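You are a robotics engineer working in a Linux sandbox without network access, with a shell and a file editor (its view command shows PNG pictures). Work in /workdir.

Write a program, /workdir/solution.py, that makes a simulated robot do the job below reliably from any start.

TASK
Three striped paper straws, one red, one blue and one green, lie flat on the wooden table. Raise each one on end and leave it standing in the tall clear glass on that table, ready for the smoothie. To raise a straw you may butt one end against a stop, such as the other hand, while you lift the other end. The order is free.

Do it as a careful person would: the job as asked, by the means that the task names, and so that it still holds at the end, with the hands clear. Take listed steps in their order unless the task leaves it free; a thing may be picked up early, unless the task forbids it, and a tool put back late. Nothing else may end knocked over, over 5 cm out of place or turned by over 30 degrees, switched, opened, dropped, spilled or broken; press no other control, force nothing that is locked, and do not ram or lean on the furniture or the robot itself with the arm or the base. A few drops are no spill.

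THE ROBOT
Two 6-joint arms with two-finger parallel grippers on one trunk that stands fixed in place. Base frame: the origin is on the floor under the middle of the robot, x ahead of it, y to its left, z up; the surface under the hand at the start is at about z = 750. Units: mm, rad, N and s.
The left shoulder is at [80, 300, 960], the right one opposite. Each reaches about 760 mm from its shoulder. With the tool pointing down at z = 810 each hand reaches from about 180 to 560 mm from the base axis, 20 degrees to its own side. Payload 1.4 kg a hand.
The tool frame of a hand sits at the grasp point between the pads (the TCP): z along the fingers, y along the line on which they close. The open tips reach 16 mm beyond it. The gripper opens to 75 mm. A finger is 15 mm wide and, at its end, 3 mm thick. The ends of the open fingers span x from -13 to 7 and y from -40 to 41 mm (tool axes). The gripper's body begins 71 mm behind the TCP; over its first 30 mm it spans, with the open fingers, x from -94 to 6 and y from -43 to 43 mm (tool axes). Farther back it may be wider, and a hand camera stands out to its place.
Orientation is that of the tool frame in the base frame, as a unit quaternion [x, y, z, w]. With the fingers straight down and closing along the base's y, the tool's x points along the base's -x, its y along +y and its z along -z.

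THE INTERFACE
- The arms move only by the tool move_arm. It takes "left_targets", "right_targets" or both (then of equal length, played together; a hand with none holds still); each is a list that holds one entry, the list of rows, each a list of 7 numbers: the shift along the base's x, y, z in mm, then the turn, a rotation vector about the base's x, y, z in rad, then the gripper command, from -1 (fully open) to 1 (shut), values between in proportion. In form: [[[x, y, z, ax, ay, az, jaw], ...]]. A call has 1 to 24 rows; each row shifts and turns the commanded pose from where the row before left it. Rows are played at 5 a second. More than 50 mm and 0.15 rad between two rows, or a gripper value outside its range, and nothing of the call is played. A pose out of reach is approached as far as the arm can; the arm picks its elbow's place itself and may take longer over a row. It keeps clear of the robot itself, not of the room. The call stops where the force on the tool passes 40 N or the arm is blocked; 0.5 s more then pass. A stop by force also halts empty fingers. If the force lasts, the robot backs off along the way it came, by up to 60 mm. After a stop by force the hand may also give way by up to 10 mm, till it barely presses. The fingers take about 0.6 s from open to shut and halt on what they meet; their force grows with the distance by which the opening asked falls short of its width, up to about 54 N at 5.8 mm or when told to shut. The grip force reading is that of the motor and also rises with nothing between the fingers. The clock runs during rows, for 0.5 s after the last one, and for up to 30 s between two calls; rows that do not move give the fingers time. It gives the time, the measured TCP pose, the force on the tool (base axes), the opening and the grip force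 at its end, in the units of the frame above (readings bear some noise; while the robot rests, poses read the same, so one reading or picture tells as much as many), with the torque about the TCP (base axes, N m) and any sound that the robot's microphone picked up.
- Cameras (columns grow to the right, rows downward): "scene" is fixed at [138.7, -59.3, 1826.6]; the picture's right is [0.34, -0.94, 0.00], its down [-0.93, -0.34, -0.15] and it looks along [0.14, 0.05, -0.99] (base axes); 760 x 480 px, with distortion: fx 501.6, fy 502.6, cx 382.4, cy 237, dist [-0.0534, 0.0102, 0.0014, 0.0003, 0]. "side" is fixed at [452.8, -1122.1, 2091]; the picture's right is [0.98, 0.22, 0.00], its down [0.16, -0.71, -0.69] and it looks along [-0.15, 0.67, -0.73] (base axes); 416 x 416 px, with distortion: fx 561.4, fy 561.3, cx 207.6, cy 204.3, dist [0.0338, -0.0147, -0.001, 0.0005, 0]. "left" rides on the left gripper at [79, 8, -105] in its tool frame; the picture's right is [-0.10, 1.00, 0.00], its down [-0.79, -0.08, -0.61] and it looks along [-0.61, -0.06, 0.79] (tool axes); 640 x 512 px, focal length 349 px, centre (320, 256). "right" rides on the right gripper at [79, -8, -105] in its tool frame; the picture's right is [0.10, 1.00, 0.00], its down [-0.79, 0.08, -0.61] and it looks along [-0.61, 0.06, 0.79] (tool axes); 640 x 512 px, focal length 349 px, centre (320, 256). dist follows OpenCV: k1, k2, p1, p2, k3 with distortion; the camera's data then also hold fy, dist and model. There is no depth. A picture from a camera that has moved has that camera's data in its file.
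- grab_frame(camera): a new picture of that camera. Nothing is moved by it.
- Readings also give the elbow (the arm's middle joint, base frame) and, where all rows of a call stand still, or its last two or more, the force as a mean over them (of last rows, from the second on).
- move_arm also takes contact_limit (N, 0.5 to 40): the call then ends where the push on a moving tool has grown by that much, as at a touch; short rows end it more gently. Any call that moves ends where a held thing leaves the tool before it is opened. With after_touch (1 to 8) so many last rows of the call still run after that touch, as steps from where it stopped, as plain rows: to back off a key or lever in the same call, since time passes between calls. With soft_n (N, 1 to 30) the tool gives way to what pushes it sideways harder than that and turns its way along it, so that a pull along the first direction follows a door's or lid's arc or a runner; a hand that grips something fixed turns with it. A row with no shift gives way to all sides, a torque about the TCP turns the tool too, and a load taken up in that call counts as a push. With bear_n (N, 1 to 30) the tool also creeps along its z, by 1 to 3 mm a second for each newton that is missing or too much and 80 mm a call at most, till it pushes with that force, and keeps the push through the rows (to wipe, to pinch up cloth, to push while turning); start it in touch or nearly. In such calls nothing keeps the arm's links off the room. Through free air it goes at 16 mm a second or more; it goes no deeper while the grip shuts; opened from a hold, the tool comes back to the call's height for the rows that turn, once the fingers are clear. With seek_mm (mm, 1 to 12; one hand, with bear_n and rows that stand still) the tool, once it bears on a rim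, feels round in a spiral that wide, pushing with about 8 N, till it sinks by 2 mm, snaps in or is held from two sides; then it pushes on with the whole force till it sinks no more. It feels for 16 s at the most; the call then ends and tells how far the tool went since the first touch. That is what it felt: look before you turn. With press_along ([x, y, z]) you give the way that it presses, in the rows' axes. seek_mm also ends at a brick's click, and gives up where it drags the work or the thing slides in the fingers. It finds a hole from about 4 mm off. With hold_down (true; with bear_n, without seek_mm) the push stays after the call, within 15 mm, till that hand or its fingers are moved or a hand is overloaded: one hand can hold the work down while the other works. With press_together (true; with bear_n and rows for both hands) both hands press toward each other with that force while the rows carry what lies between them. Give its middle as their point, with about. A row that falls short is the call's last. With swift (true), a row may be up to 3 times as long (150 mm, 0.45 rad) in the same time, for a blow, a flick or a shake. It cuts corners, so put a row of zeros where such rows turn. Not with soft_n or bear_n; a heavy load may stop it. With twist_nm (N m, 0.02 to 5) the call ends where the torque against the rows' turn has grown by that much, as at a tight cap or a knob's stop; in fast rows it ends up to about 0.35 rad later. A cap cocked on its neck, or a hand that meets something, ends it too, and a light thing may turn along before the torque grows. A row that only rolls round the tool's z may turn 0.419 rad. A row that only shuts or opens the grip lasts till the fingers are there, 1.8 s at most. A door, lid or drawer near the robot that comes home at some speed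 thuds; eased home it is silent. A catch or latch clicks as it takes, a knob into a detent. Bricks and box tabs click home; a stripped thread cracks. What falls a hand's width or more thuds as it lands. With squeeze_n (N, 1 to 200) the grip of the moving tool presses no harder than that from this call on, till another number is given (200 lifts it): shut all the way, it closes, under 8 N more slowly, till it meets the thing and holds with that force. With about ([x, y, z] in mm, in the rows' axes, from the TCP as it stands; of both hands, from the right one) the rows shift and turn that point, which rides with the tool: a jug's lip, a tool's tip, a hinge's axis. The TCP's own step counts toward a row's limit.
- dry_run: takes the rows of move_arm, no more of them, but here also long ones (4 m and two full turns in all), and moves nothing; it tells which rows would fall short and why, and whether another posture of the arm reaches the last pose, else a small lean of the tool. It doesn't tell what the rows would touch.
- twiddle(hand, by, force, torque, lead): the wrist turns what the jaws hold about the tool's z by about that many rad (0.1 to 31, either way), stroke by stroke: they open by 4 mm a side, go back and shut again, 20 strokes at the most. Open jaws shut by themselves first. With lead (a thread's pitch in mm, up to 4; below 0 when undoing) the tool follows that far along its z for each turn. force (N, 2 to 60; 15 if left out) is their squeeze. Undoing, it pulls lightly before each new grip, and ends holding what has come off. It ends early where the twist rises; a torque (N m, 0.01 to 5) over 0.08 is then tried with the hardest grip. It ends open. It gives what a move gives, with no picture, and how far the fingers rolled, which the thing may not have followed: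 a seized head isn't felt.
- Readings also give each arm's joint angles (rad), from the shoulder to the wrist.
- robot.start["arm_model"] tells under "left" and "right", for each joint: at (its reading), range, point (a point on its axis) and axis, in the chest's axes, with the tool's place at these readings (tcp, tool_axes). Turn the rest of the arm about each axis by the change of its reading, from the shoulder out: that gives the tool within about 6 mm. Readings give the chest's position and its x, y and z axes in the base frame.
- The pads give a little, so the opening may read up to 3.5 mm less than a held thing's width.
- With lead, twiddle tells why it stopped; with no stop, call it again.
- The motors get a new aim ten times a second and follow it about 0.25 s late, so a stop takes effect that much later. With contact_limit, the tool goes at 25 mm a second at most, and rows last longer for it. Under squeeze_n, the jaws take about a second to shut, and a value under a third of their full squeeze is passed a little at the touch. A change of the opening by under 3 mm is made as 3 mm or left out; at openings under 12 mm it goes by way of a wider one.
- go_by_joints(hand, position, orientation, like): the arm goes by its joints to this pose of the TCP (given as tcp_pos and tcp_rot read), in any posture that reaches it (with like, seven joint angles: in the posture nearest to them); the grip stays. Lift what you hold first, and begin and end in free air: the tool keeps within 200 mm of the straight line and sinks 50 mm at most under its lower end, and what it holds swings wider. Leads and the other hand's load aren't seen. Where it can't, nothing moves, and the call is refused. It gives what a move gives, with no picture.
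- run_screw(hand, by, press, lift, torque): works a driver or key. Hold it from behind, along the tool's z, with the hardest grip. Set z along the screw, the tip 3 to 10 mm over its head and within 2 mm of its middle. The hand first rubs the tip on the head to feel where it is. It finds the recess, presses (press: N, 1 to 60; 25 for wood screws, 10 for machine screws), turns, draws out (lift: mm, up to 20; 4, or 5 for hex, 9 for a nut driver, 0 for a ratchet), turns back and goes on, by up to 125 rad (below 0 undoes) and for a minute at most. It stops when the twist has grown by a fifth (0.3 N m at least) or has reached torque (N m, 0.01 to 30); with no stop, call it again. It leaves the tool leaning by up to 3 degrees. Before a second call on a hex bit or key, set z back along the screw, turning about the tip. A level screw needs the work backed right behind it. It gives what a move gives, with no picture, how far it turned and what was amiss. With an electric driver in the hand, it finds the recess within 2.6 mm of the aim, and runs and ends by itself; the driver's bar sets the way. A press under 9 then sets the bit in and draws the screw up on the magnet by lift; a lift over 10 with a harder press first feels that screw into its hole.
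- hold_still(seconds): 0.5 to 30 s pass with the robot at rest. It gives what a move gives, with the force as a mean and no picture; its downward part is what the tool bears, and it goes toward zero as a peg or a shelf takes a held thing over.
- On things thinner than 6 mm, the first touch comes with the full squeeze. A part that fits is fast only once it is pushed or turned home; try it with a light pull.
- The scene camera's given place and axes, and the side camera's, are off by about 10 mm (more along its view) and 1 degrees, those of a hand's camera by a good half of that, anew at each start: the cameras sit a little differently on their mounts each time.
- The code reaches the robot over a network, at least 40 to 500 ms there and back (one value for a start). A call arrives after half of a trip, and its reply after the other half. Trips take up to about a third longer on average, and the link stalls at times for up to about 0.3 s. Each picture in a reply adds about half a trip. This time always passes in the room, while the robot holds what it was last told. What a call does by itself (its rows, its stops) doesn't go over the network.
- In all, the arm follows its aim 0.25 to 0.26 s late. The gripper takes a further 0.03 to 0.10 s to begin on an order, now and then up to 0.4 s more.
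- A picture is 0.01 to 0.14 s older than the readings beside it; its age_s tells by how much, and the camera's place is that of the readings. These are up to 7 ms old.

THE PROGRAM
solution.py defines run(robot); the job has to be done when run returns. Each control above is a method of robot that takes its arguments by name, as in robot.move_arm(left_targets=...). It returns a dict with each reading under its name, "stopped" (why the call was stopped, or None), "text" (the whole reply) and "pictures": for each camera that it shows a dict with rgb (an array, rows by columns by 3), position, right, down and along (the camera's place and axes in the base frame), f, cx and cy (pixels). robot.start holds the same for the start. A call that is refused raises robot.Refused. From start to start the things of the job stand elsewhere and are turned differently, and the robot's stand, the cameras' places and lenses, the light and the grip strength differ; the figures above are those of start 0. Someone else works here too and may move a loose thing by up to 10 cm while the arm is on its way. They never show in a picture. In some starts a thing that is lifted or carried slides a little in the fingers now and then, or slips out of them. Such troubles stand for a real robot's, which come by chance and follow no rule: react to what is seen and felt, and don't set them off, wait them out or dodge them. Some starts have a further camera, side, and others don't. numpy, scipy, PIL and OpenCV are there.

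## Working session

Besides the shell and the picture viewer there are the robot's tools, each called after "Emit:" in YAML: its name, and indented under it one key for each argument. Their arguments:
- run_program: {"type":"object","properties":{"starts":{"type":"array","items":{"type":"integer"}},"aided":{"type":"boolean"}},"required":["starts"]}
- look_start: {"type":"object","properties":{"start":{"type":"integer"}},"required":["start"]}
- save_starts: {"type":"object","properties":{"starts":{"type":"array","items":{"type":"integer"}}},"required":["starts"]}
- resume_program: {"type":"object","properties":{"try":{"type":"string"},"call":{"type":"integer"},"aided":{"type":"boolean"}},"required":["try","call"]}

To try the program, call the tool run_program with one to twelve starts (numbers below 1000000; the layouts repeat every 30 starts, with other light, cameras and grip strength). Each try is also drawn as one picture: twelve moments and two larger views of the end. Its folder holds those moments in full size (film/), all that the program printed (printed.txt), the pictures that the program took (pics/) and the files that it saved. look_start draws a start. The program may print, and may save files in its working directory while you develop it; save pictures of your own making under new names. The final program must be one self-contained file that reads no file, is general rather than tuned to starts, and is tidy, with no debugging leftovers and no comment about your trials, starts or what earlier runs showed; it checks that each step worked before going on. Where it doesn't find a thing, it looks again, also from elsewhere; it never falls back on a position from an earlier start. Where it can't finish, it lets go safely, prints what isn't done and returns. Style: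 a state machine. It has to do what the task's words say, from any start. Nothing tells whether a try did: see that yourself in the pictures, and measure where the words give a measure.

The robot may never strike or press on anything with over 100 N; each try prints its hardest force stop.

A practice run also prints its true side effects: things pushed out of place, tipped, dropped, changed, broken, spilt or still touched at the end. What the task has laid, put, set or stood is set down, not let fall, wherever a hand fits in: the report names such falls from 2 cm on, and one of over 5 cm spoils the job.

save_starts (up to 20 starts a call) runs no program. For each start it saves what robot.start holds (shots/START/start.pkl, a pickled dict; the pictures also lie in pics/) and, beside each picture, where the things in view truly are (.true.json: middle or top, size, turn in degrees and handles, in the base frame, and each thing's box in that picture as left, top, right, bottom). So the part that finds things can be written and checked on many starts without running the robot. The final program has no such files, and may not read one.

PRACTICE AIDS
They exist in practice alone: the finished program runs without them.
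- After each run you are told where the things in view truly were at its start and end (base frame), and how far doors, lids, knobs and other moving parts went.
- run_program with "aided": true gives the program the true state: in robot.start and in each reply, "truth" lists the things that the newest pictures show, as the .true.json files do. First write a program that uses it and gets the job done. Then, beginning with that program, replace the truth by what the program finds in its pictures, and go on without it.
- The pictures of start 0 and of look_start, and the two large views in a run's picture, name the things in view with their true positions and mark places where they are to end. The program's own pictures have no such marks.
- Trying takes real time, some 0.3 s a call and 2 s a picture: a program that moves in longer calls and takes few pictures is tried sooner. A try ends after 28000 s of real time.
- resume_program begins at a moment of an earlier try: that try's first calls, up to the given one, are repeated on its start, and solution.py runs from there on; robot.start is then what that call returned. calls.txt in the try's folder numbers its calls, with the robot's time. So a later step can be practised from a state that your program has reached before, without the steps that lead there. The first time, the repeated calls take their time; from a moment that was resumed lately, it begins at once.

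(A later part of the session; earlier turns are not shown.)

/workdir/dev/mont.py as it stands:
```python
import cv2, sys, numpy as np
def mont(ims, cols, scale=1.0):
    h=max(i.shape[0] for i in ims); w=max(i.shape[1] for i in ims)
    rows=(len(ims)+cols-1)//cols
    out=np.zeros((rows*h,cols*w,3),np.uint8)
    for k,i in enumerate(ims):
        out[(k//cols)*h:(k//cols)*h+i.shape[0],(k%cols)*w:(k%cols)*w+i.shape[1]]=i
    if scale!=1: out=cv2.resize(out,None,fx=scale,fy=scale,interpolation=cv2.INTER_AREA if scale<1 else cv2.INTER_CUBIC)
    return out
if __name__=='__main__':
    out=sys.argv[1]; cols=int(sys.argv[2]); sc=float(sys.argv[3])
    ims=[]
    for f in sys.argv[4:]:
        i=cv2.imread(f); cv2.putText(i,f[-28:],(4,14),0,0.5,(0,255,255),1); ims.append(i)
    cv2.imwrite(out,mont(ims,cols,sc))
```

```bash
cd /workdir && cat src/p5_job.py
```

```text
# ---------------------------------------------------------------- the job

MOST_SETBACKS, MOST_STEPS = 24, 220
RING_STRENGTH = 0.06


class State(Enum):
    SURVEY = auto()
    SEARCH = auto()
    CHOOSE = auto()
    APPROACH = auto()
    GRASP = auto()
    LAY_DOWN = auto()
    CARRY = auto()
    LOWER = auto()
    RELEASE = auto()
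    CHECK = auto()
    RECOVER = auto()
    FINISH = auto()


def parked_pose(hand):
    return tool_pose(hand, np.array([1.25 * SIDE[hand], -0.1, 1.7, 1.2, 0.0, 0.0]))


def waiting_pose(hand):
    """A pose over the table's side from which the hand does not hide the glass."""
    return tool_pose(hand, np.array([0.05 * SIDE[hand], 0.3, 1.55, 1.25, 0.0, 0.0]))


def unseen_length(sighting):
    return max(STRAW_LENGTH - sighting.span - 2 * END_MARGIN, 0.0)


class Job:
    """The state machine. Each state is the method of its name and returns the next state."""

    def __init__(self, robot):
        self.arms = Arms(robot)
        for hand in SIDE:
            self.arms.calibrate(hand, robot.start["pictures"][hand])
        self.scene_shift = np.zeros(3)
        self.rim = None
        self.standing = {}
        self.lying = []
        self.failed = []
        self.shunned = []
        self.setbacks = self.searches = self.carries = 0
        self.searched = False
        self.hand = self.colour = self.target = self.plan = self.descent = None
        self.insertions = self.wood_room = self.rim_seen = None
        self.find_glass(View(robot.start["pictures"]["scene"]))

    def run(self):
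        state = State.SURVEY
        for _ in range(MOST_STEPS):
            if state is State.FINISH or self.setbacks > MOST_SETBACKS:
                break
            print(f"[{self.arms.reading['time_s']:.0f}] {state.name}")  # DEV
            try:
                state = getattr(self, state.name.lower())()
            except Setback as setback:
                print(f"{state.name.lower()}: {setback}")
                self.setbacks += 1
                state = State.RECOVER
        self.finish()

    # ---- what is known of the table

    @property
    def held(self):
        return self.arms.held[self.hand]

    @property
    def room(self):
        things = [found.straw.points(2)[:, 0].max() for found in self.lying]
        if self.rim is None:
            return Room(wall_x=max([750.0] + things))
        standing = tuple(straw.shifted(self.rim) for straw in self.standing.values())
        return Room(self.rim, standing, max([750.0, self.rim[0] + 70.0] + things))

    @property
    def others(self):
        return [found.straw for found in self.lying if found is not self.target]

    def scene(self):
        return View(self.arms.picture("scene"), self.scene_shift)

    def find_glass(self, view):
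        rim, strength = ring_search(view, TABLE_MIDDLE + GLASS_HEIGHT * UP, TABLE_REACH)
        print(f"   ring {rim} {strength:.3f}")  # DEV
        if strength > RING_STRENGTH:
            self.rim = rim
        return strength > RING_STRENGTH

    def glass_has_moved(self, view):
        before = self.rim
        return self.find_glass(view) and np.linalg.norm(self.rim - before) > 15.0

    def note_lying(self, view):
        """Add the straws in this picture that are not yet known; a hidden part is put where it would be hidden."""
        for found in sorted(lying_straws(view), key=lambda found: -found.stripes):
            if not found.whole:
                options = [found.straw, found.straw.shifted(-unseen_length(found) * found.straw.way)]
                unseen = [(self.room.hides(view.place, option.points(20)) | ~view.shows(option.points(20))).sum()
                          for option in options]
                found.straw = options[int(np.argmax(unseen))]
            through_glass = self.room.hides(view.place, found.straw.points(20)).mean() > 0.7
            known = any(segment_distance(found.straw.points(3), old.straw.end, old.straw.far_end).max() < 12.0
                        for old in self.lying)
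            print(f"   lying {found.straw.end} {found.straw.far_end} n{found.stripes} c{found.contrast:.2f} {through_glass} {known}")  # DEV
            if not through_glass and not known:
                self.lying.append(found)

    def correct_scene(self, shift):
        """Bring all that the scene camera has shown into line with what a hand's camera sees."""
        self.scene_shift = self.scene_shift + shift
        self.rim = self.rim + shift
        for found in self.lying:
            found.straw = found.straw.shifted(shift)

    def note_standing(self, view, rim, colours):
        """Look for these straws in the glass and keep their places, counted from the rim."""
        guess = Straw(rim + (STRAW_LENGTH - GLASS_DEPTH) * UP, -UP)
        for colour in colours:
            for found in straws_near(view, guess, 30.0, 0.42, colour, least=7):
                straw = found.straw.shifted(-rim)
                crossing = straw.at(-straw.end[2] / straw.way[2])
                foot = crossing - straw.way * GLASS_DEPTH / straw.way[2]
                print(f"   standing? {colour} n{found.stripes} top {straw.end} cross {crossing} foot {foot} seen {found.seen[:, 2] - rim[2]}")  # DEV
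                if (np.linalg.norm(crossing) < RIM_RADIUS + 12.0 and straw.way[2] < -0.85
                        and found.seen[0, 2] < rim[2] + 75.0 and found.seen[1, 2] < rim[2] - 15.0):
                    self.standing[colour] = Straw(foot - straw.way * STRAW_LENGTH, straw.way)
                    break

    def see_rim(self, view):
        """The rim as the watching hand sees it."""
        rim = None if self.rim_seen is None else rim_from_near(view, self.rim_seen, 20.0)
        if rim is None:
            rim = rim_from_near(view, self.rim, 130.0)
        if rim is None:
            self.shunned.append(view.place)
            raise Setback("the rim is not in view")
        self.rim_seen = rim
        return rim

    def watch_from(self, hand, pose):
        self.arms.opening[hand] = FULL_OPENING
        self.arms.travel(hand, pose, self.room)
        self.rim_seen = None

    def park(self):
        """Swing both arms out of the scene camera's way, first the one that holds nothing near the glass."""
        for hand in sorted(SIDE, key=lambda hand: hand == self.hand):
            if self.rim is None and self.arms.pose(hand)[0][2] < RIM_Z + 70.0:
                self.arms.shift(hand, (RIM_Z + 90.0 - self.arms.pose(hand)[0][2]) * UP)
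            self.arms.travel(hand, parked_pose(hand), self.room)

    # ---- states

    def survey(self):
        """Find the glass and the lying straws with the scene camera."""
        self.park()
        view = self.scene()
        self.lying, self.target, self.searched = [], None, False
        if not self.find_glass(view):
            self.rim = None
            return State.SEARCH
        self.wood_room = bare_wood(view)
        self.note_lying(view)
        if len(self.standing) == len(COLOURS) and not any(found.whole for found in self.lying):
            return State.FINISH
        return State.CHOOSE if self.lying else State.SEARCH

    def search(self):
        """Look with the hands' cameras for what the scene camera does not show."""
        self.searches, self.searched = self.searches + 1, True
        if self.searches > 3:
            return State.FINISH
        if self.rim is not None:
            for hand in SIDE:
                pose, cost = plan_watch(hand, self.room, shunned=self.shunned)
                if np.isfinite(cost) and len(self.standing) < len(COLOURS):
                    self.watch_from(hand, pose)
                    view = self.arms.view(hand)
                    self.note_standing(view, self.see_rim(view), COLOURS)
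                    self.shunned.append(view.place)
                    self.park()
            if len(self.standing) == len(COLOURS):
                return State.FINISH
        for hand in SIDE:
            self.arms.opening[hand] = FULL_OPENING
            for swing, pitch in product((0.0, -0.6), (1.75, 1.35, 0.95)):
                q = np.array([swing * SIDE[hand], 0.15, 1.35, min(pitch, 1.5), 0.0, 0.0])
                q[2] += pitch - q[3]
                self.arms.travel(hand, tool_pose(hand, q), self.room)
                view = self.arms.view(hand)
                if self.rim is None:
                    rim = rim_from_near(view, TABLE_MIDDLE + GLASS_HEIGHT * UP, 400.0)
                    self.rim = None if rim is None else view.at_height(rim, RIM_Z)
                self.note_lying(view)
            self.park()
        self.wood_room = self.wood_room or bare_wood(self.scene())
        return State.CHOOSE if self.lying and self.rim is not None else State.SURVEY

    def choose(self):
        """Take the straw that is easiest, by a grasp that has not failed before."""
        self.insertions = insertion_costs(self.room)
        options = []
        for self.target in self.lying:
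            for grasp in plan_grasps(self.target.straw, self.others, self.room, self.insertions):
                repeats = sum(hand == grasp.hand and np.linalg.norm(point - grasp.point) < 20.0
                              for hand, point in self.failed)
                if repeats < 3:
                    options.append((grasp.cost + 2.5 * repeats + 8.0 * (self.target.stripes < 11), grasp, self.target))
        if not options:
            self.target = None
            return State.SEARCH
        _, self.plan, self.target = min(options, key=lambda option: option[0])
        self.hand, self.colour = self.plan.hand, None
        self.failed.append((self.hand, self.plan.point))
        g = self.plan; print(f"   plan {g.hand} at {g.point} way {g.straw.way} pitch {np.degrees(g.pitch):.0f} tilt {np.degrees(g.tilt):.0f} over {g.overhang} relay {g.relay} cost {g.cost:.1f}")  # DEV
        return State.APPROACH

    def approach(self):
        """Come down on the straw, measuring it anew at each height."""
        arms, hand = self.arms, self.hand
        arms.opening[hand] = FULL_OPENING
        arms.travel(hand, plan_first_look(self.plan, self.room), self.room)
        expected = self.plan.straw
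        straw = self.see_lying(50.0, 0.2)
        self.confirm_scene()
        if self.target.whole and not self.searched:
            self.correct_scene(level(straw.at(self.plan.overhang) - expected.at(self.plan.overhang)))
        self.adapt_grasp(straw)

        arms.opening[hand] = GRASP_OPENING
        arms.travel(hand, self.plan.pose(62.0), self.room)
        self.plan.straw = self.see_lying(22.0, 0.12)
        if self.glass_has_moved(self.scene()):
            raise Setback("the glass has been moved")
        arms.reach(hand, self.plan.pose(24.0), step=12.0)
        self.plan.straw = self.see_lying(12.0, 0.1)
        return State.GRASP

    def see_lying(self, width, angle):
        """The straw that is to be grasped, as the hand's own camera sees it."""
        guess, view = self.plan.straw, self.arms.view(self.hand)
        sightings = [found for found in straws_near(view, guess, width, angle, self.colour, lying=True)
                     if abs(found.seen[:, 2].mean() - TABLE_Z) < 32.0 and found.straw.way @ guess.way > np.cos(angle + 0.15)]
        if not sightings:
            raise Setback("the straw is not where it was seen")
        found = min(sightings, key=lambda found: segment_distance(found.seen, guess.at(-60.0), guess.at(260.0)).sum()
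                    - found.stripes)
        self.colour, straw = found.colour, found.straw
        expected = (guess.end - straw.end) @ straw.way
        slide = np.clip(expected, -unseen_length(found), 0.0)
        ends = [(0.0, -4.0), (-unseen_length(found), found.span + 2 * END_MARGIN + 4.0)]
        for offset, beyond in ends[::-1] if self.plan.overhang < STRAW_LENGTH / 2 else ends:
            if abs(offset - expected) < width + 5.0 and self.arms.in_sight(self.hand, view, straw.at(beyond)):
                slide = offset
        point, way = straw.at(slide + self.plan.overhang), unit(level(straw.way))
        print(f"   seen {found.colour} n{found.stripes} m{found.misfit:.2f} moved {point - self.plan.point} slide {slide:.1f}/{expected:.1f} slope {np.degrees(straw.way[2]):.1f} yaw {np.degrees(np.cross(guess.way, way)[2]):.1f} z {point[2]:.1f}")  # DEV
        return Straw(point - way * self.plan.overhang, way)

    def confirm_scene(self):
        """Check that neither the glass nor a lying straw in plain view has been moved."""
        view = self.scene()
        if self.glass_has_moved(view):
            raise Setback("the glass has been moved")
        centres, radii = self.arms.balls(self.hand)
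        for found in self.lying:
            points = found.straw.points(20)
            hidden = blocked(view.place, points, centres, radii + 15.0) | self.room.hides(view.place, points)
            if found.whole and not self.searched and hidden.mean() < 0.4:
                again = trace_straw(view, found.straw, GREY, (-60.0, STRAW_LENGTH + 60.0))
                if not again or segment_distance(laid_flat(view, again).seen, points[0], points[-1]).max() > 10.0:
                    raise Setback("a straw has been moved")

    def adapt_grasp(self, straw):
        """Plan the grasp again for the straw as it is now known."""
        grasps = plan_grasps(straw, self.others, self.room, self.insertions, [self.hand], [False])
        grasps = [grasp for grasp in grasps if abs(grasp.overhang - self.plan.overhang) < 40.0]
        if not grasps:
            raise Setback("the straw cannot be taken from this side")
        self.plan = min(grasps, key=lambda grasp: grasp.cost + abs(grasp.pitch - self.plan.pitch) * 3.0)

    def grasp(self):
        """Set the finger tips lightly on the table round the straw, pinch it and lift it."""
        arms, hand = self.arms, self.hand
        arms.reach(hand, self.plan.pose(9.0), step=8.0, within=2.5)
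        place, axes = arms.pose(hand)
        arms.shift(hand, self.plan.pose()[0] - place - 6.0 * UP, step=5.0)
        print(f"   touch miss {arms.pose(hand)[0] - self.plan.pose()[0]} F {arms.reading[hand + '_ft_force']}")  # DEV
        arms.grip(hand, 0.0)
        print(f"   closed {arms.gap(hand)} F {arms.reading[hand + '_finger_force']}")  # DEV
        if not arms.has_straw(hand):
            raise Setback("the fingers have missed the straw")
        arms.held[hand], self.carries = self.plan.held, 0
        out = way_out(self.plan.straw, self.room)
        if out.any():
            arms.shift(hand, 26.0 * UP, step=8.0)
            arms.shift(hand, out, step=12.0)
            arms.shift(hand, (LIFT_HEIGHT - 16.0) * UP)
        else:
            arms.shift(hand, (LIFT_HEIGHT + 10.0) * UP, step=12.0)
        self.lying = [found for found in self.lying if found is not self.target]
        self.failed.pop()
        self.see_held()
        return State.LAY_DOWN if self.plan.relay else State.CARRY

    def see_held(self):
        """Measure how the straw lies in the fingers, where enough of it shows."""
        pose, view = self.arms.pose(self.hand), self.arms.view(self.hand)
        for found in straws_near(view, self.held.in_base(pose), 10.0, 0.15, self.colour, least=5):
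            straw = found.straw.in_tool(pose)
            pinch = straw.at((FINGER_TIP - straw.end) @ straw.way)
            print(f"   held n{found.stripes} pinch {pinch} way {np.degrees(straw.way[1:])} first {(FINGER_TIP - straw.end) @ straw.way:.1f} gap {self.arms.gap(self.hand)}")  # DEV
            if np.linalg.norm(pinch - FINGER_TIP) < 12.0:
                overhang = (FINGER_TIP - self.held.end) @ self.held.way
                self.arms.held[self.hand] = Straw(pinch * [1.0, 0.0, 1.0] - overhang * straw.way, straw.way)
                return

    def lay_down(self):
        """Lay the straw flat where it can be taken well."""
        arms, hand = self.arms, self.hand
        self.glass_has_moved(self.scene())
        pose = plan_laying(hand, self.held, self.others, self.room, self.insertions, self.wood_room)
        if pose is None:
            raise Setback("there is no place to lay the straw")
        print(f"   lay at {self.held.in_base(pose)}")  # DEV
        arms.travel(hand, (pose[0] + LIFT_HEIGHT * UP, pose[1]), self.room)
        if self.glass_has_moved(self.scene()):
            return State.LAY_DOWN
        arms.reach(hand, (pose[0] + 25.0 * UP, pose[1]), step=12.0, tries=2)
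        self.feel_table()
        arms.held[hand] = None
        arms.grip(hand, RELEASE_OPENING)
        arms.shift(hand, LIFT_HEIGHT * UP, step=12.0)
        return State.SURVEY

    def feel_table(self):
        """Lower the hand in short steps till it no longer follows."""
        heights = [self.arms.pose(self.hand)[0][2]]
        for _ in range(14):
            self.arms.shift(self.hand, -4.0 * UP)
            heights.append(self.arms.pose(self.hand)[0][2])
            if len(heights) > 4 and heights[-3] - heights[-1] < 2.0:
                break
        print(f"   felt {np.array(heights)}")  # DEV

    def carry(self):
        """Turn the straw upright over the glass and bring the other hand's camera to watch it."""
        arms, hand, watcher = self.arms, self.hand, OTHER[self.hand]
        self.carries += 1
        if not self.find_glass(self.scene()):
            arms.travel(hand, waiting_pose(hand), self.room)
            self.find_glass(self.scene())
        cost, self.descent, pose = plan_insertion(hand, self.held, self.room, self.shunned)
        if not np.isfinite(cost):
            return State.LAY_DOWN
        d = self.descent; print(f"   descent {np.degrees([d.facing, d.sector, d.slant])} cost {d.cost:.1f}/{cost:.1f} watch {pose[0] + pose[1] @ CAMERA_PLACE - self.rim} x {pose[1][:, 0]}")  # DEV
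        arms.travel(hand, self.descent_pose(DEPTHS[0]), self.room)
        self.see_held()
        self.watch_from(watcher, pose)
        return State.LOWER

    def descent_pose(self, depth):
        places, axes = self.descent.poses(self.held, self.rim, [depth])
        return places[0], axes[0]

    def lower(self):
        """Lower the straw to the bottom of the glass, correcting its line after each look."""
        arms, hand = self.arms, self.hand
        self.see_upright(45.0, 0.25)
        room = replace(self.room, other_arm=arms.balls(OTHER[hand]))
        descents = plan_descents(hand, self.held, room, self.descent.facing + np.radians([-10, 0, 10]))
        if not descents:
            raise Setback("the straw cannot go in from here")
        self.descent = descents[0]
        d = self.descent; print(f"   descent {np.degrees([d.facing, d.sector, d.slant])} cost {d.cost:.1f}")  # DEV
        if np.linalg.norm(self.descent_pose(DEPTHS[0])[0] - arms.pose(hand)[0]) > 25.0:
            arms.travel(hand, self.descent_pose(DEPTHS[0]), self.room)
            self.see_upright(25.0, 0.15)
        for depth in DEPTHS[1:-1]:
            for _ in range(3):
                self.step_to(depth, tries=3)
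                self.see_upright(14.0, 0.1)
                if self.miss(depth) < 6.0:
                    break
            else:
                if self.miss(depth) > 11.0:
                    raise Setback("the straw does not keep to its line")
        for _ in range(3):
            self.step_to(DEPTHS[-1], tries=1)
            self.see_upright(14.0, 0.1)
            if self.held.in_base(arms.pose(hand)).far_end[2] < RIM_Z - GLASS_DEPTH + 4.0:
                break
        return State.RELEASE

    def step_to(self, depth, tries):
        pose = self.descent_pose(depth)
        q = joints_for(self.hand, *pose)
        gap = replace(self.room, standing=()).clearance(self.hand, q, RELEASE_OPENING, self.held, at_glass=True)
        if joint_room(q) < 0.02 or gap < 2.0:
            raise Setback("the hand has no room to lower the straw")
        self.arms.reach(self.hand, pose, step=10.0, tries=tries, lever=160.0, within=2.5)

    def miss(self, depth):
        """How far the straw's tip, and its part at the rim, are aside from where they should be."""
        along = np.array([STRAW_LENGTH, STRAW_LENGTH - max(depth, 0.0)])
        wanted = self.held.in_base(self.descent_pose(depth)).at(along)
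        print(f"      miss {depth} {(self.held.in_base(self.arms.pose(self.hand)).at(along) - wanted).ravel()}")  # DEV
        return np.linalg.norm(level(self.held.in_base(self.arms.pose(self.hand)).at(along) - wanted), axis=1).max()

    def see_upright(self, width, angle):
        """Measure the held straw against the rim and bring the places of both into line with that."""
        pose, view = self.arms.pose(self.hand), self.arms.view(OTHER[self.hand])
        first_look = self.rim_seen is None
        rim = self.see_rim(view)
        expected = self.held.in_base(pose)
        if first_look:
            self.note_standing(view, rim, list(self.standing))
        guess = expected.shifted(rim - self.rim).flipped()
        sightings = straws_near(view, guess, width, angle, self.colour, least=8)
        if not sightings and first_look:
            sightings = straws_near(view, expected.flipped(), width, angle, self.colour, least=8)
        if not sightings:
            self.shunned.append(view.place)
            raise Setback("the held straw is not in view")
        found = sightings[0]
        straw = found.straw.shifted(-rim)
        rise = (guess.end[2] - rim[2] - straw.end[2]) / straw.way[2]
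        hidden = min(unseen_length(found), 10.0 if first_look else 30.0)
        tip = straw.at(np.clip(rise, -hidden - 4.0, 4.0))
        overhang = (FINGER_TIP - self.held.end) @ self.held.way
        way = -straw.way if first_look else unit(expected.way - straw.way)
        pinch = expected.at(overhang)
        foot = pinch + way * (RIM_Z + tip[2] - pinch[2]) / way[2]
        before = self.rim  # DEV
        self.rim = foot - tip
        self.arms.held[self.hand] = Straw(foot - way * STRAW_LENGTH, way).in_tool(pose)
        print(f"   upright n{found.stripes} m{found.misfit:.2f} tip {tip} lean {np.degrees(-way[:2])} rise {rise:.1f} rim {self.rim[:2]} d{(self.rim - before)[:2]} seen {rim} over {(FINGER_TIP - self.held.end) @ self.held.way:.1f} way {np.degrees(self.held.way[1:])}")  # DEV

    def release(self):
        """Let go of the straw, which now rests on the bottom, and draw the fingers back."""
        arms, hand = self.arms, self.hand
        arms.held[hand] = None
        arms.grip(hand, RELEASE_OPENING)
        arms.shift(hand, self.descent.withdrawal(), step=8.0)
        return State.CHECK

    def check(self):
        """See which straws stand in the glass."""
        self.arms.travel(self.hand, parked_pose(self.hand), self.room)
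        view = self.arms.view(OTHER[self.hand])
        self.note_standing(view, self.see_rim(view), COLOURS)
        print(f"   in the glass: {list(self.standing)}")  # DEV
        return State.SURVEY

    def recover(self):
        """Back out of whatever the hand was doing, with the straw if it is still held."""
        arms, hand = self.arms, self.hand
        if hand is None:
            return State.SURVEY
        if not arms.has_straw(hand):
            arms.held[hand] = None
            if arms.opening[hand] == 0.0:
                arms.grip(hand, RELEASE_OPENING)
        place, axes = arms.pose(hand)
        if self.held is None:
            if place[2] < TABLE_Z + 75.0:
                arms.shift(hand, (TABLE_Z + 85.0 - place[2]) * -axes[:, 2] / -axes[2, 2], step=12.0)
            elif self.descent and self.rim is not None and np.linalg.norm(place - self.rim) < 110.0:
                arms.shift(hand, self.descent.withdrawal(), step=8.0)
            return State.SURVEY
        tip = self.held.in_base((place, axes)).far_end
        if place[2] > RIM_Z and self.descent and self.room.glass_distance(tip) < 20.0:
            for depth in DEPTHS[DEPTHS < RIM_Z - tip[2]][::-1]:
                arms.reach(hand, self.descent_pose(depth), step=10.0, tries=1)
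        elif place[2] < TABLE_Z + 60.0:
            arms.shift(hand, (TABLE_Z + 85.0 - place[2]) * UP, step=12.0)
        arms.travel(OTHER[hand], parked_pose(OTHER[hand]), self.room)
        return State.LAY_DOWN if self.plan.relay or self.carries >= 3 else State.CARRY

    def finish(self):
        """Leave nothing in the hands and the hands clear; say what is not done."""
        for step in (self.put_away, self.put_away, self.park, self.park):
            try:
                step()
            except Setback as setback:
                print(f"finish: {setback}")
        missing = [colour for colour in COLOURS if colour not in self.standing]
        print(f"Not seen standing in the glass: {', '.join(missing)}." if missing else "All straws stand in the glass.")

    def put_away(self):
        if self.recover() is not State.SURVEY:
            self.lay_down()


def run(robot):
    np.set_printoptions(precision=1, suppress=True, linewidth=250)  # DEV
    Job(robot).run()
```

```bash
cd /workdir && cat runs/006_start1/printed.txt | cut -c1-230 && ls runs/006_start1/pics | wc -l && cat dev/lib.py && cat dev/t10.py
```

```text
   ring [516.  -42.5 900. ] 0.114
[0] SURVEY
   ring [516.  -42.5 900. ] 0.120
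   lying [ 456.7 -297.   753. ] [ 496.8 -104.1  753. ] n22 c0.78 False False
   lying [332.4 173.  753. ] [501.8 273.6 753. ] n22 c0.85 False False
   lying [ 284.8 -126.8  753. ] [440.2  -5.8 753. ] n22 c0.85 False False
[9] CHOOSE
   plan left at [484.6 263.4 753. ] way [-0.9 -0.5 -0. ] pitch 0 tilt 0 over 20.0 relay False cost 0.0
[9] APPROACH
   seen blue n9 m0.14 moved [-41.9  14.1   1.8] slide 0.0/-28.2 slope 3.1 yaw 1.1 z 754.8
   ring [516.  -42.5 900. ] 0.120
   seen blue n11 m0.12 moved [ 4.2 -0.1 -1.6] slide 0.0/3.6 slope 2.6 yaw -0.0 z 753.2
   ring [474.  -27.5 900. ] 0.120
   seen blue n10 m0.15 moved [ 1.7 -0.5 -0.3] slide 0.0/1.2 slope 2.7 yaw -0.0 z 752.9
[20] GRASP
   touch miss [-1.9  0.4 -0.3] F [-4.7, 0.2, 5.3]
   closed 4.8 F 12.5
   held n9 pinch [ 2.  -0.9 12.2] way [-0.7 -1.6] first 13.0 gap 4.8
[28] CARRY
   ring [474.  -27.5 900. ] 0.120
   descent [-40. -54.   0.] cost 0.1/0.2 watch [-165.1 -138.5  194. ] x [-0.8  0.6  0.1]
   held n7 pinch [ 2.   0.  13.3] way [-0.8 -1.5] first -4.3 gap 4.8
[41] LOWER
   upright n17 m0.10 tip [-30.5  12.2  46. ] lean [-2.8  0.4] rise -14.2 rim [503.5 -34. ] d[29.5 -6.5] seen [485.9 -30.9 905.5] over 20.0 way [1.  1.6]
   descent [-40. -54.   0.] cost 0.1
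   upright n17 m0.07 tip [-14.2   8.6  51.7] lean [-0.6 -0.1] rise -14.4 rim [505.  -32.5] d[1.5 1.5] seen [486.  -31.  905.4] over 20.0 way [1.  1.7]
   upright n18 m0.11 tip [ 4.5 -3.9 14.8] lean [-0.1 -0.1] rise -14.7 rim [504.1 -32.7] d[-0.9 -0.2] seen [485.9 -31.  905.5] over 20.0 way [1.  1.6]
      miss -14.0 [1.6 0.2 0.8 1.6 0.2 0.8]
   upright n18 m0.13 tip [  5.   -5.3 -35.2] lean [ 0.9 -0.6] rise -14.3 rim [502.3 -33.4] d[-1.8 -0.6] seen [485.8 -31.2 905.7] over 20.0 way [1.  1.6]
      miss 35.0 [ 2.  -1.2 -0.2  2.2 -1.  -0.2]
   upright n18 m0.22 tip [  5.9  -1.2 -84.4] lean [ 2.7 -1.5] rise -12.4 rim [497.3 -36.8] d[-5.  -3.4] seen [485.7 -31.2 905.7] over 20.0 way [0.3 1.4]
      miss 85.0 [3.  2.8 0.6 4.5 4.  0.6]
   upright n10 m0.15 tip [  14.3    0.1 -119.6] lean [ 3.6 -2.5] rise 3.1 rim [482.8 -44.2] d[-14.5  -7.4] seen [485.5 -31.3 905.9] over 19.9 way [-1.   0.9]
      miss 120.0 [11.4  4.1  0.4 14.   5.8  0.4]
   upright n17 m0.28 tip [  -8.6  -10.3 -119.7] lean [ 1.4 -3.9] rise -15.4 rim [497. -36.] d[14.2  8.2] seen [485.5 -31.3 905.9] over 19.9 way [-0.2  1.2]
      miss 120.0 [-11.6  -6.2   0.3 -13.7  -7.5   0.2]
   upright n18 m0.28 tip [   2.6   -5.4 -120.1] lean [ 2.3 -3.2] rise -13.2 rim [497.5 -34.7] d[0.5 1.2] seen [485.5 -31.4 906. ] over 19.9 way [-0.1  1.2]
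      miss 120.0 [-0.4 -1.4 -0.1 -0.6 -1.3 -0. ]
   upright n18 m0.19 tip [  -1.7   -4.8 -137.3] lean [ 2.8 -4.2] rise -17.9 rim [501.2 -33.1] d[3.8 1.7] seen [485.6 -31.4 906. ] over 19.9 way [0.5 1.5]
[56] RELEASE
[59] CHECK
   standing? blue n22 top [ 17.3 -28.6  58.9] cross [ 12.3 -21.6   0. ] foot [   0.7   -5.4 -136. ] seen [  53.5 -130.6]
   in the glass: ['blue']
[68] SURVEY
   ring [474.  -27.5 900. ] 0.114
   lying [ 414.9 -282.9  753. ] [454.8 -90.  753. ] n22 c0.77 False False
   lying [ 243.  -112.6  753. ] [398.4   8.5 753. ] n22 c0.84 False False
[74] CHOOSE
   plan right at [ 418.9 -263.3  753. ] way [0.2 1.  0. ] pitch 0 tilt 0 over 20.0 relay False cost 0.6
[74] APPROACH
   seen red n12 m0.12 moved [14.1  2.5  1. ] slide 0.0/-5.1 slope 0.6 yaw 0.9 z 754.0
   ring [475.5 -27.5 900. ] 0.102
   seen red n10 m0.07 moved [-0.7 -2.9  0. ] slide 0.0/3.0 slope 0.5 yaw -0.2 z 754.0
   ring [489. -26. 900.] 0.107
   seen red n10 m0.11 moved [-0.7  0.  -0.4] slide 0.0/0.1 slope 0.4 yaw -0.1 z 753.6
[85] GRASP
   touch miss [ 0.5 -0.3 -0.6] F [-1.1, 1.1, 3.9]
   closed 4.8 F 11.9
   held n6 pinch [ 2.  -0.5 11.9] way [-0.   0.4] first -15.1 gap 4.8
[92] CARRY
   ring [489. -26. 900.] 0.109
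   descent [30. 54.  0.] cost 0.5/0.9 watch [-165.1  138.5  194. ] x [-0.8 -0.6  0.1]
   held n6 pinch [ 2.  -0.2 12.2] way [0.2 0.8] first -14.2 gap 4.8
[111] LOWER
   upright n25 m0.41 tip [-15.8  -1.3   1.8] lean [3.5 0.4] rise 56.9 rim [475.7 -30.6] d[-13.3  -4.6] seen [484.8 -31.  888.9] over -33.2 way [ 1.3 -3.4]
   descent [40. 54.  0.] cost 0.5
   upright n16 m0.12 tip [-12.3  -3.8  58.5] lean [ 1.1 -0.9] rise -49.0 rim [473.2 -30.6] d[-2.5  0. ] seen [484.8 -30.8 889.1] over -18.4 way [ 2.5 -3.4]
   upright n19 m0.12 tip [ 2.   2.9 19. ] lean [ 0.2 -0.6] rise -33.6 rim [473.  -27.6] d[-0.2  3. ] seen [485.  -30.7 889.1] over -15.3 way [ 3.  -3.5]
      miss -14.0 [-0.9 -1.2  5.  -0.9 -1.2  5. ]
   upright n19 m0.12 tip [  1.3   4.1 -34.6] lean [0.8 0.9] rise -30.5 rim [475.2 -27.5] d[2.2 0.1] seen [484.9 -30.6 889.2] over -15.3 way [ 3.2 -3.5]
      miss 35.0 [-1.7  0.1  0.4 -1.6  0.   0.4]
   upright n19 m0.27 tip [ -0.4   5.7 -85. ] lean [2.5 1.7] rise -27.8 rim [475.5 -25.9] d[0.3 1.5] seen [484.9 -30.5 889.2] over -15.3 way [ 4.  -3.6]
      miss 85.0 [-3.4  1.7  0.  -2.2  0.7  0. ]
   upright n18 m0.19 tip [   1.3    5.2 -120.9] lean [2.5 2.9] rise -26.7 rim [476.9 -26.3] d[ 1.4 -0.4] seen [485.3 -30.8 888.8] over -15.3 way [ 4.6 -3.7]
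      miss 120.0 [-1.6  1.1 -0.9 -1.4  0.4 -0.9]
   upright n18 m0.29 tip [   1.3    5.  -137.2] lean [2.7 3.7] rise -28.9 rim [478.7 -27.1] d[ 1.8 -0.8] seen [485.  -30.5 889.1] over -15.3 way [ 4.6 -3.6]
[121] RELEASE
[125] CHECK
   standing? red n23 top [ 8.  30.2 64.9] cross [ 6.1 22.6  0. ] foot [   2.1    6.6 -136. ] seen [  59.4 -134.1]
   standing? blue n22 top [ 24.1 -35.6  53.8] cross [ 14.6 -27.4   0. ] foot [  -9.7   -6.6 -136. ] seen [  48.4 -132.7]
   in the glass: ['blue', 'red']
[134] SURVEY
   ring [487.5 -26.  900. ] 0.105
   lying [ 257.  -110.1  753. ] [412.5  10.9 753. ] n22 c0.84 False False
[142] CHOOSE
   plan left at [272.8 -97.8 753. ] way [0.8 0.6 0. ] pitch 0 tilt 0 over 20.0 relay False cost 2.0
[142] APPROACH
   seen green n12 m0.13 moved [5.9 7.9 3. ] slide 0.0/-9.6 slope 0.8 yaw 0.7 z 756.0
   ring [487.5 -26.  900. ] 0.106
   seen green n10 m0.17 moved [ 0.3 -3.1 -0.2] slide 0.0/1.7 slope 0.8 yaw 0.2 z 755.9
   ring [493.5 -18.5 900. ] 0.105
   seen green n10 m0.17 moved [ 0.6 -2.1  0.7] slide 0.0/0.8 slope 1.1 yaw -0.2 z 756.6
[158] GRASP
   touch miss [-0.  -1.  -0.9] F [-0.1, 1.0, 3.6]
   closed 4.8 F 12.7
   held n10 pinch [ 2.   1.1 12.2] way [-0.6 -1. ] first 20.1 gap 4.8
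[165] CARRY
   ring [493.5 -18.5 900. ] 0.105
   descent [-30. -72.   0.] cost 1.5/1.8 watch [-107.8 -186.6  194. ] x [-0.9  0.3  0.1]
   held n6 pinch [ 2.   0.2 13.7] way [-0.8 -0.6] first -14.7 gap 4.8
[180] LOWER
   standing? blue n21 top [ 16.2 -28.6  59.4] cross [ 11.3 -21.4   0. ] foot [   0.2   -4.7 -136. ] seen [  54.  -130.1]
   standing? red n23 top [ 3.4 42.3 54.6] cross [ 6.  32.9  0. ] foot [  12.4    9.5 -136. ] seen [  49.2 -142.7]
   upright n16 m0.27 tip [-18.9  13.3  47.5] lean [-3.2  0.1] rise -16.4 rim [506.  -31.4] d[ 12.5 -12.9] seen [488.1 -32.2 904.3] over 22.1 way [0.7 2.6]
   descent [-30. -90.   0.] cost 2.2
   upright n18 m0.43 tip [ 0.9 -2.9 15.7] lean [0.  0.2] rise -14.0 rim [505.3 -32.2] d[-0.7 -0.8] seen [487.9 -32.5 904.4] over 22.1 way [0.5 2.5]
      miss -14.0 [0.9 2.1 1.7 0.9 2.1 1.7]
   upright n20 m0.31 tip [  3.4  -4.9 -32. ] lean [ 0.1 -0.7] rise -14.4 rim [502.2 -33.8] d[-3.1 -1.6] seen [488.1 -32.4 904.4] over 23.7 way [0.5 2.5]
      miss 35.0 [3.4 0.1 3.  3.4 0.4 3. ]
lower: the held straw is not in view
[187] RECOVER
[199] CARRY
   ring [378. 103. 900.] 0.040
   ring [495. -17. 900.] 0.103
   descent [-20.   0.   0.] cost 2.4/4.3 watch [-186.6 -107.8  194. ] x [-0.7  0.7  0.1]
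   held n6 pinch [ 2.   0.  13.2] way [-0.8 -0.3] first -14.7 gap 4.8
[221] LOWER
   standing? blue n13 top [  1.5 -23.5  -9.2] cross [  2.1 -24.7   0. ] foot [  -5.7   -7.1 -136. ] seen [ -14.6 -119.9]
   standing? red n25 top [ -4.9  38.7 105.7] cross [ 1.7 24.2  0. ] foot [  10.2    5.5 -136. ] seen [ 100.3 -127.5]
   standing? red n23 top [-0.9 40.3 93.5] cross [ 4.6 27.   0. ] foot [  12.6    7.6 -136. ] seen [  88.1 -122.1]
   standing? red n20 top [ 1.6 36.9 66.9] cross [ 5. 27.  0.] foot [  11.8    6.8 -136. ] seen [  61.5 -122.3]
   upright n16 m0.13 tip [-25.5  19.7  54.8] lean [0.5 1.4] rise -7.3 rim [502.3 -33.6] d[  7.3 -16.6] seen [485.5 -29.9 906.3] over 23.9 way [-0.5  2.4]
   descent [-20. -18.   0.] cost 2.0
   upright n18 m0.08 tip [ 4.4 -2.5 12.9] lean [-0.  -0.3] rise -7.3 rim [502.9 -32.4] d[0.7 1.2] seen [485.5 -29.9 906.4] over 23.9 way [-0.5  2.4]
      miss -14.0 [-0.4 -1.  -1.1 -0.4 -1.  -1.1]
   upright n18 m0.14 tip [  7.5  -2.  -34.7] lean [ 0.9 -0.3] rise -8.1 rim [501.5 -32.5] d[-1.5 -0.1] seen [485.4 -29.9 906.5] over 23.9 way [-0.5  2.4]
      miss 35.0 [ 2.7 -0.5  0.3  2.6 -0.4  0.3]
   upright n18 m0.19 tip [  5.6   0.7 -86.2] lean [ 3.7 -1.1] rise -5.2 rim [497.5 -33.7] d[-4.  -1.2] seen [485.3 -30.1 906.6] over 23.8 way [-1.   1.9]
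      miss 85.0 [ 0.8  2.3 -1.2  2.2  2.  -1.3]
   upright n13 m0.30 tip [ 12.7   0.5 -91.6] lean [ 4.9 -0.6] rise -62.4 rim [490.  -37.1] d[-7.5 -3.4] seen [485.3 -30.1 906.5] over 51.9 way [-2.   0.9]
      miss 120.0 [ 8.   2.1 28.4 10.2  3.5 28.2]
   upright n19 m0.39 tip [   7.8   -1.2 -142.9] lean [ 3.3 -0.9] rise 29.0 rim [487.4 -38.2] d[-2.6 -1.1] seen [479.9 -32.  912.8] over 26.9 way [-1.7  1. ]
      miss 120.0 [  3.    0.4 -22.9   1.9   1.  -22.8]
lower: the rim is not in view
[235] RECOVER
[250] CARRY
   ring [495. -17. 900.] 0.046
   ring [495. -17. 900.] 0.106
   descent [-20. -18.   0.] cost 2.1/6.4 watch [-191.1 -227.7  267.7] x [ 0.6 -0.8  0.1]
   held n6 pinch [ 2.   0.  13.5] way [-0.7  0.3] first -14.5 gap 4.8
[275] LOWER
   standing? blue n22 top [ 29.2 -21.   56.1] cross [ 20.  -16.6   0. ] foot [  -2.4   -6.  -136. ] seen [  50.7 -132.3]
   standing? red n24 top [ 7.2 43.6 51.7] cross [ 9.1 35.4  0. ] foot [  14.    13.9 -136. ] seen [  46.3 -154.9]
   upright n18 m0.34 tip [-18.5  17.5  56.1] lean [-3.3 -2.6] rise -9.6 rim [508.3 -20.6] d[13.3 -3.6] seen [489.3 -29.7 911.9] over 26.4 way [2.5 2.8]
   descent [-10.  18.   0.] cost 1.5
   upright n18 m0.17 tip [12.3  6.7 14.9] lean [0.2 1.2] rise -3.5 rim [500.9 -29. ] d[-7.4 -8.4] seen [489.1 -30.1 912.3] over 26.4 way [1.3 2.8]
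      miss -14.0 [7.6 5.1 0.9 7.6 5.1 0.9]
   upright n18 m0.21 tip [ 4.3 -1.2 14.4] lean [0.3 1.3] rise -3.2 rim [500.4 -30.5] d[-0.6 -1.5] seen [489.  -30.2 912.6] over 26.4 way [0.6 2.7]
      miss -14.0 [-0.5 -2.7  0.4 -0.5 -2.7  0.4]
   upright n18 m0.18 tip [  5.5  -0.3 -33.9] lean [1.2 0.7] rise -3.1 rim [500.1 -31.3] d[-0.3 -0.8] seen [489.1 -30.2 912.3] over 26.3 way [0.2 2.6]
      miss 35.0 [ 0.8 -1.8  1.1  0.8 -1.6  1.1]
   upright n18 m0.44 tip [   7.3    8.8 -108.2] lean [4.6 2.2] rise 27.6 rim [489.3 -43.4] d[-10.8 -12.1] seen [488.7 -30.6 912.8] over 2.4 way [-2.   1.1]
      miss 85.0 [  2.6   7.3 -23.2   5.4   9.3 -23.5]
   upright n18 m0.23 tip [  3.8  -0.3 -83.6] lean [2.3 0.3] rise -21.8 rim [492.6 -39.4] d[3.4 4. ] seen [488.8 -30.5 912.8] over 2.5 way [-1.8  1.4]
      miss 85.0 [-0.9 -1.8  1.4 -1.5 -2.7  1.4]
   upright n19 m0.39 tip [   5.1    1.4 -103.6] lean [4.1 1.5] rise -19.7 rim [492.  -40.4] d[-0.6 -1. ] seen [488.9 -30.3 912.6] over 18.0 way [-1.9  1.2]
      miss 120.0 [ 0.4 -0.1 16.4  0.9  0.4 16.4]
   upright n18 m0.51 tip [   0.6   -0.6 -137.2] lean [3.9 0.3] rise -12.4 rim [497.6 -34.5] d[5.5 5.9] seen [488.8 -30.5 912.9] over 18.2 way [-1.   1.5]
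[292] RELEASE
[295] CHECK
   standing? red n25 top [10.  47.4 48. ] cross [11.5 39.2  0. ] foot [  15.5   16.  -136. ] seen [  42.7 -166.9]
   standing? green n21 top [38.8  1.5 53.5] cross [29.7  0.4  0. ] foot [   6.5   -2.5 -136. ] seen [  48.1 -144. ]
   standing? blue n22 top [ 28.4 -20.   56.8] cross [ 19.8 -16.3   0. ] foot [  -0.7   -7.4 -136. ] seen [  51.4 -132.2]
   in the glass: ['blue', 'red', 'green']
[310] SURVEY
   ring [495. -17. 900.] 0.104
All straws stand in the glass.
152
import sys,time,glob,os
DBG=[]
sys.path.insert(0,'/workdir/dev')
for f in sorted(glob.glob('/workdir/src/p*.py')): exec(compile(open(f).read(),f,'exec'))
from common import load, ends, overlay
from mont import mont
import pickle, json
np.set_printoptions(precision=2,suppress=True,linewidth=200)
def truth_straws(t):
    out={}
    for c,th in zip(('red','blue','green'),[x for x in t if 'straw' in x['name']]):
        e=ends(th); out[c]=Straw(e[0],unit(e[1]-e[0]))
    return out
def truth_rim(t):
    g=[x for x in t if 'glass' in x['name']][0]; return np.array(g['centre'][:2]+[900.])
from lib import *
st,log=pickle.load(open('runs/004_start0/log.pkl','rb'))
rim=np.array([415,127,900.])
for tag,r,c in log:
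    if 'pictures' in r and 'left' in r['pictures']:
        v=View(r['pictures']['left']); t0=time.time()
        th=[x for x in r['truth'] if 'straw' in x['name'] and x['tilt']>30]
        sight=unit(rim-v.place)
        rings=[ring_search(v,rim+sight*f,(70,70)) for f in np.arange(-45,46,15.)]
        m,sc=max(rings,key=lambda x:x[1]); m2,n,sh=fit_rim(v,m)
        out=f'{tag} el{np.degrees(np.arcsin(-sight[2])):.0f} sc{sc:.3f} {m-rim} fit {m2-rim} n{np.degrees(n[:2])} sh{sh:.2f} range{np.linalg.norm(m2-v.place)-np.linalg.norm(rim-v.place):.1f}'
        if th:
            cen=np.array(th[0]['centre']); g=Straw(cen-UP*98.5,UP)
            S=straws_near(v,g,40,0.2,'red')
            if S:
                s=S[0]; out+=f' | n{s.stripes} rel err {(s.straw.middle-m2)-(cen-rim)} way {np.degrees(s.straw.way[:2])} tilt {th[0]["tilt"]} z{th[0]["foot_top_z"]}'
        print(out,f'{time.time()-t0:.1f}s')
```

```bash
cd /workdir && ls runs/006_start1/pics/*.png | xargs -n1 basename | tr '\n' ' '; echo; head -c 700 runs/006_start1/pics/014_right.json 2>/dev/null; echo; sed -n 1,12p runs/006_start1/calls.txt | cut -c1-200; cat dev/mont.py; ls runs/006_start1
```

```text
000_left.png 000_right.png 000_scene.png 000_side.png 004_scene.png 007_left.png 008_scene.png 010_left.png 011_scene.png 014_left.png 020_left.png 021_scene.png 025_left.png 029_right.png 031_right.png 034_right.png 037_right.png 039_right.png 041_right.png 046_right.png 050_right.png 052_right.png 059_right.png 063_scene.png 066_right.png 067_scene.png 069_right.png 070_scene.png 072_right.png 078_right.png 079_scene.png 086_right.png 090_left.png 092_left.png 095_left.png 098_left.png 100_left.png 102_left.png 104_left.png 112_left.png 116_scene.png 120_left.png 121_scene.png 123_left.png 124_scene.png 126_left.png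 132_left.png 133_scene.png 136_left.png 140_right.png 143_right.png 146_right.png 149_right.png 156_scene.png 159_scene.png 162_left.png 166_right.png 170_right.png 174_right.png 177_right.png 179_right.png 182_right.png 184_right.png 194_scene.png 197_scene.png 200_left.png 204_right.png 207_right.png 209_right.png 212_right.png 214_right.png 218_right.png 223_right.png 225_right.png 233_right.png 236_scene.png 

1 4.5 s move_arm
2 8.7 s move_arm
3 8.8 s grab_frame
4 15.8 s move_arm
5 15.9 s grab_frame
6 16.0 s grab_frame
7 17.7 s move_arm
8 17.8 s grab_frame
9 17.9 s grab_frame
10 19.5 s move_arm
11 20.3 s move_arm
12 20.4 s grab_frame
import cv2, sys, numpy as np
def mont(ims, cols, scale=1.0):
    h=max(i.shape[0] for i in ims); w=max(i.shape[1] for i in ims)
    rows=(len(ims)+cols-1)//cols
    out=np.zeros((rows*h,cols*w,3),np.uint8)
    for k,i in enumerate(ims):
        out[(k//cols)*h:(k//cols)*h+i.shape[0],(k%cols)*w:(k%cols)*w+i.shape[1]]=i
    if scale!=1: out=cv2.resize(out,None,fx=scale,fy=scale,interpolation=cv2.INTER_AREA if scale<1 else cv2.INTER_CUBIC)
    return out
if __name__=='__main__':
    out=sys.argv[1]; cols=int(sys.argv[2]); sc=float(sys.argv[3])
    ims=[]
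    for f in sys.argv[4:]:
        i=cv2.imread(f); cv2.putText(i,f[-28:],(4,14),0,0.5,(0,255,255),1); ims.append(i)
    cv2.imwrite(out,mont(ims,cols,sc))
calls.txt
film
film.png
pics
printed.txt
solution.py
```

```bash
cd /workdir && P=runs/006_start1/pics; python3 dev/mont.py v/a.png 3 0.9 $P/029_right.png $P/041_right.png $P/090_left.png $P/149_right.png $P/179_right.png $P/214_right.png; cat $P/029_right.json
```

```text
{"position": [306.1, -169.0, 1090.2], "right": [0.3256, 0.3992, 0.8572], "down": [0.3627, -0.8899, 0.2767], "along": [0.8732, 0.2209, -0.4345], "f": 349.4, "cx": 320.0, "cy": 256.0, "age_s": 0.036}
```

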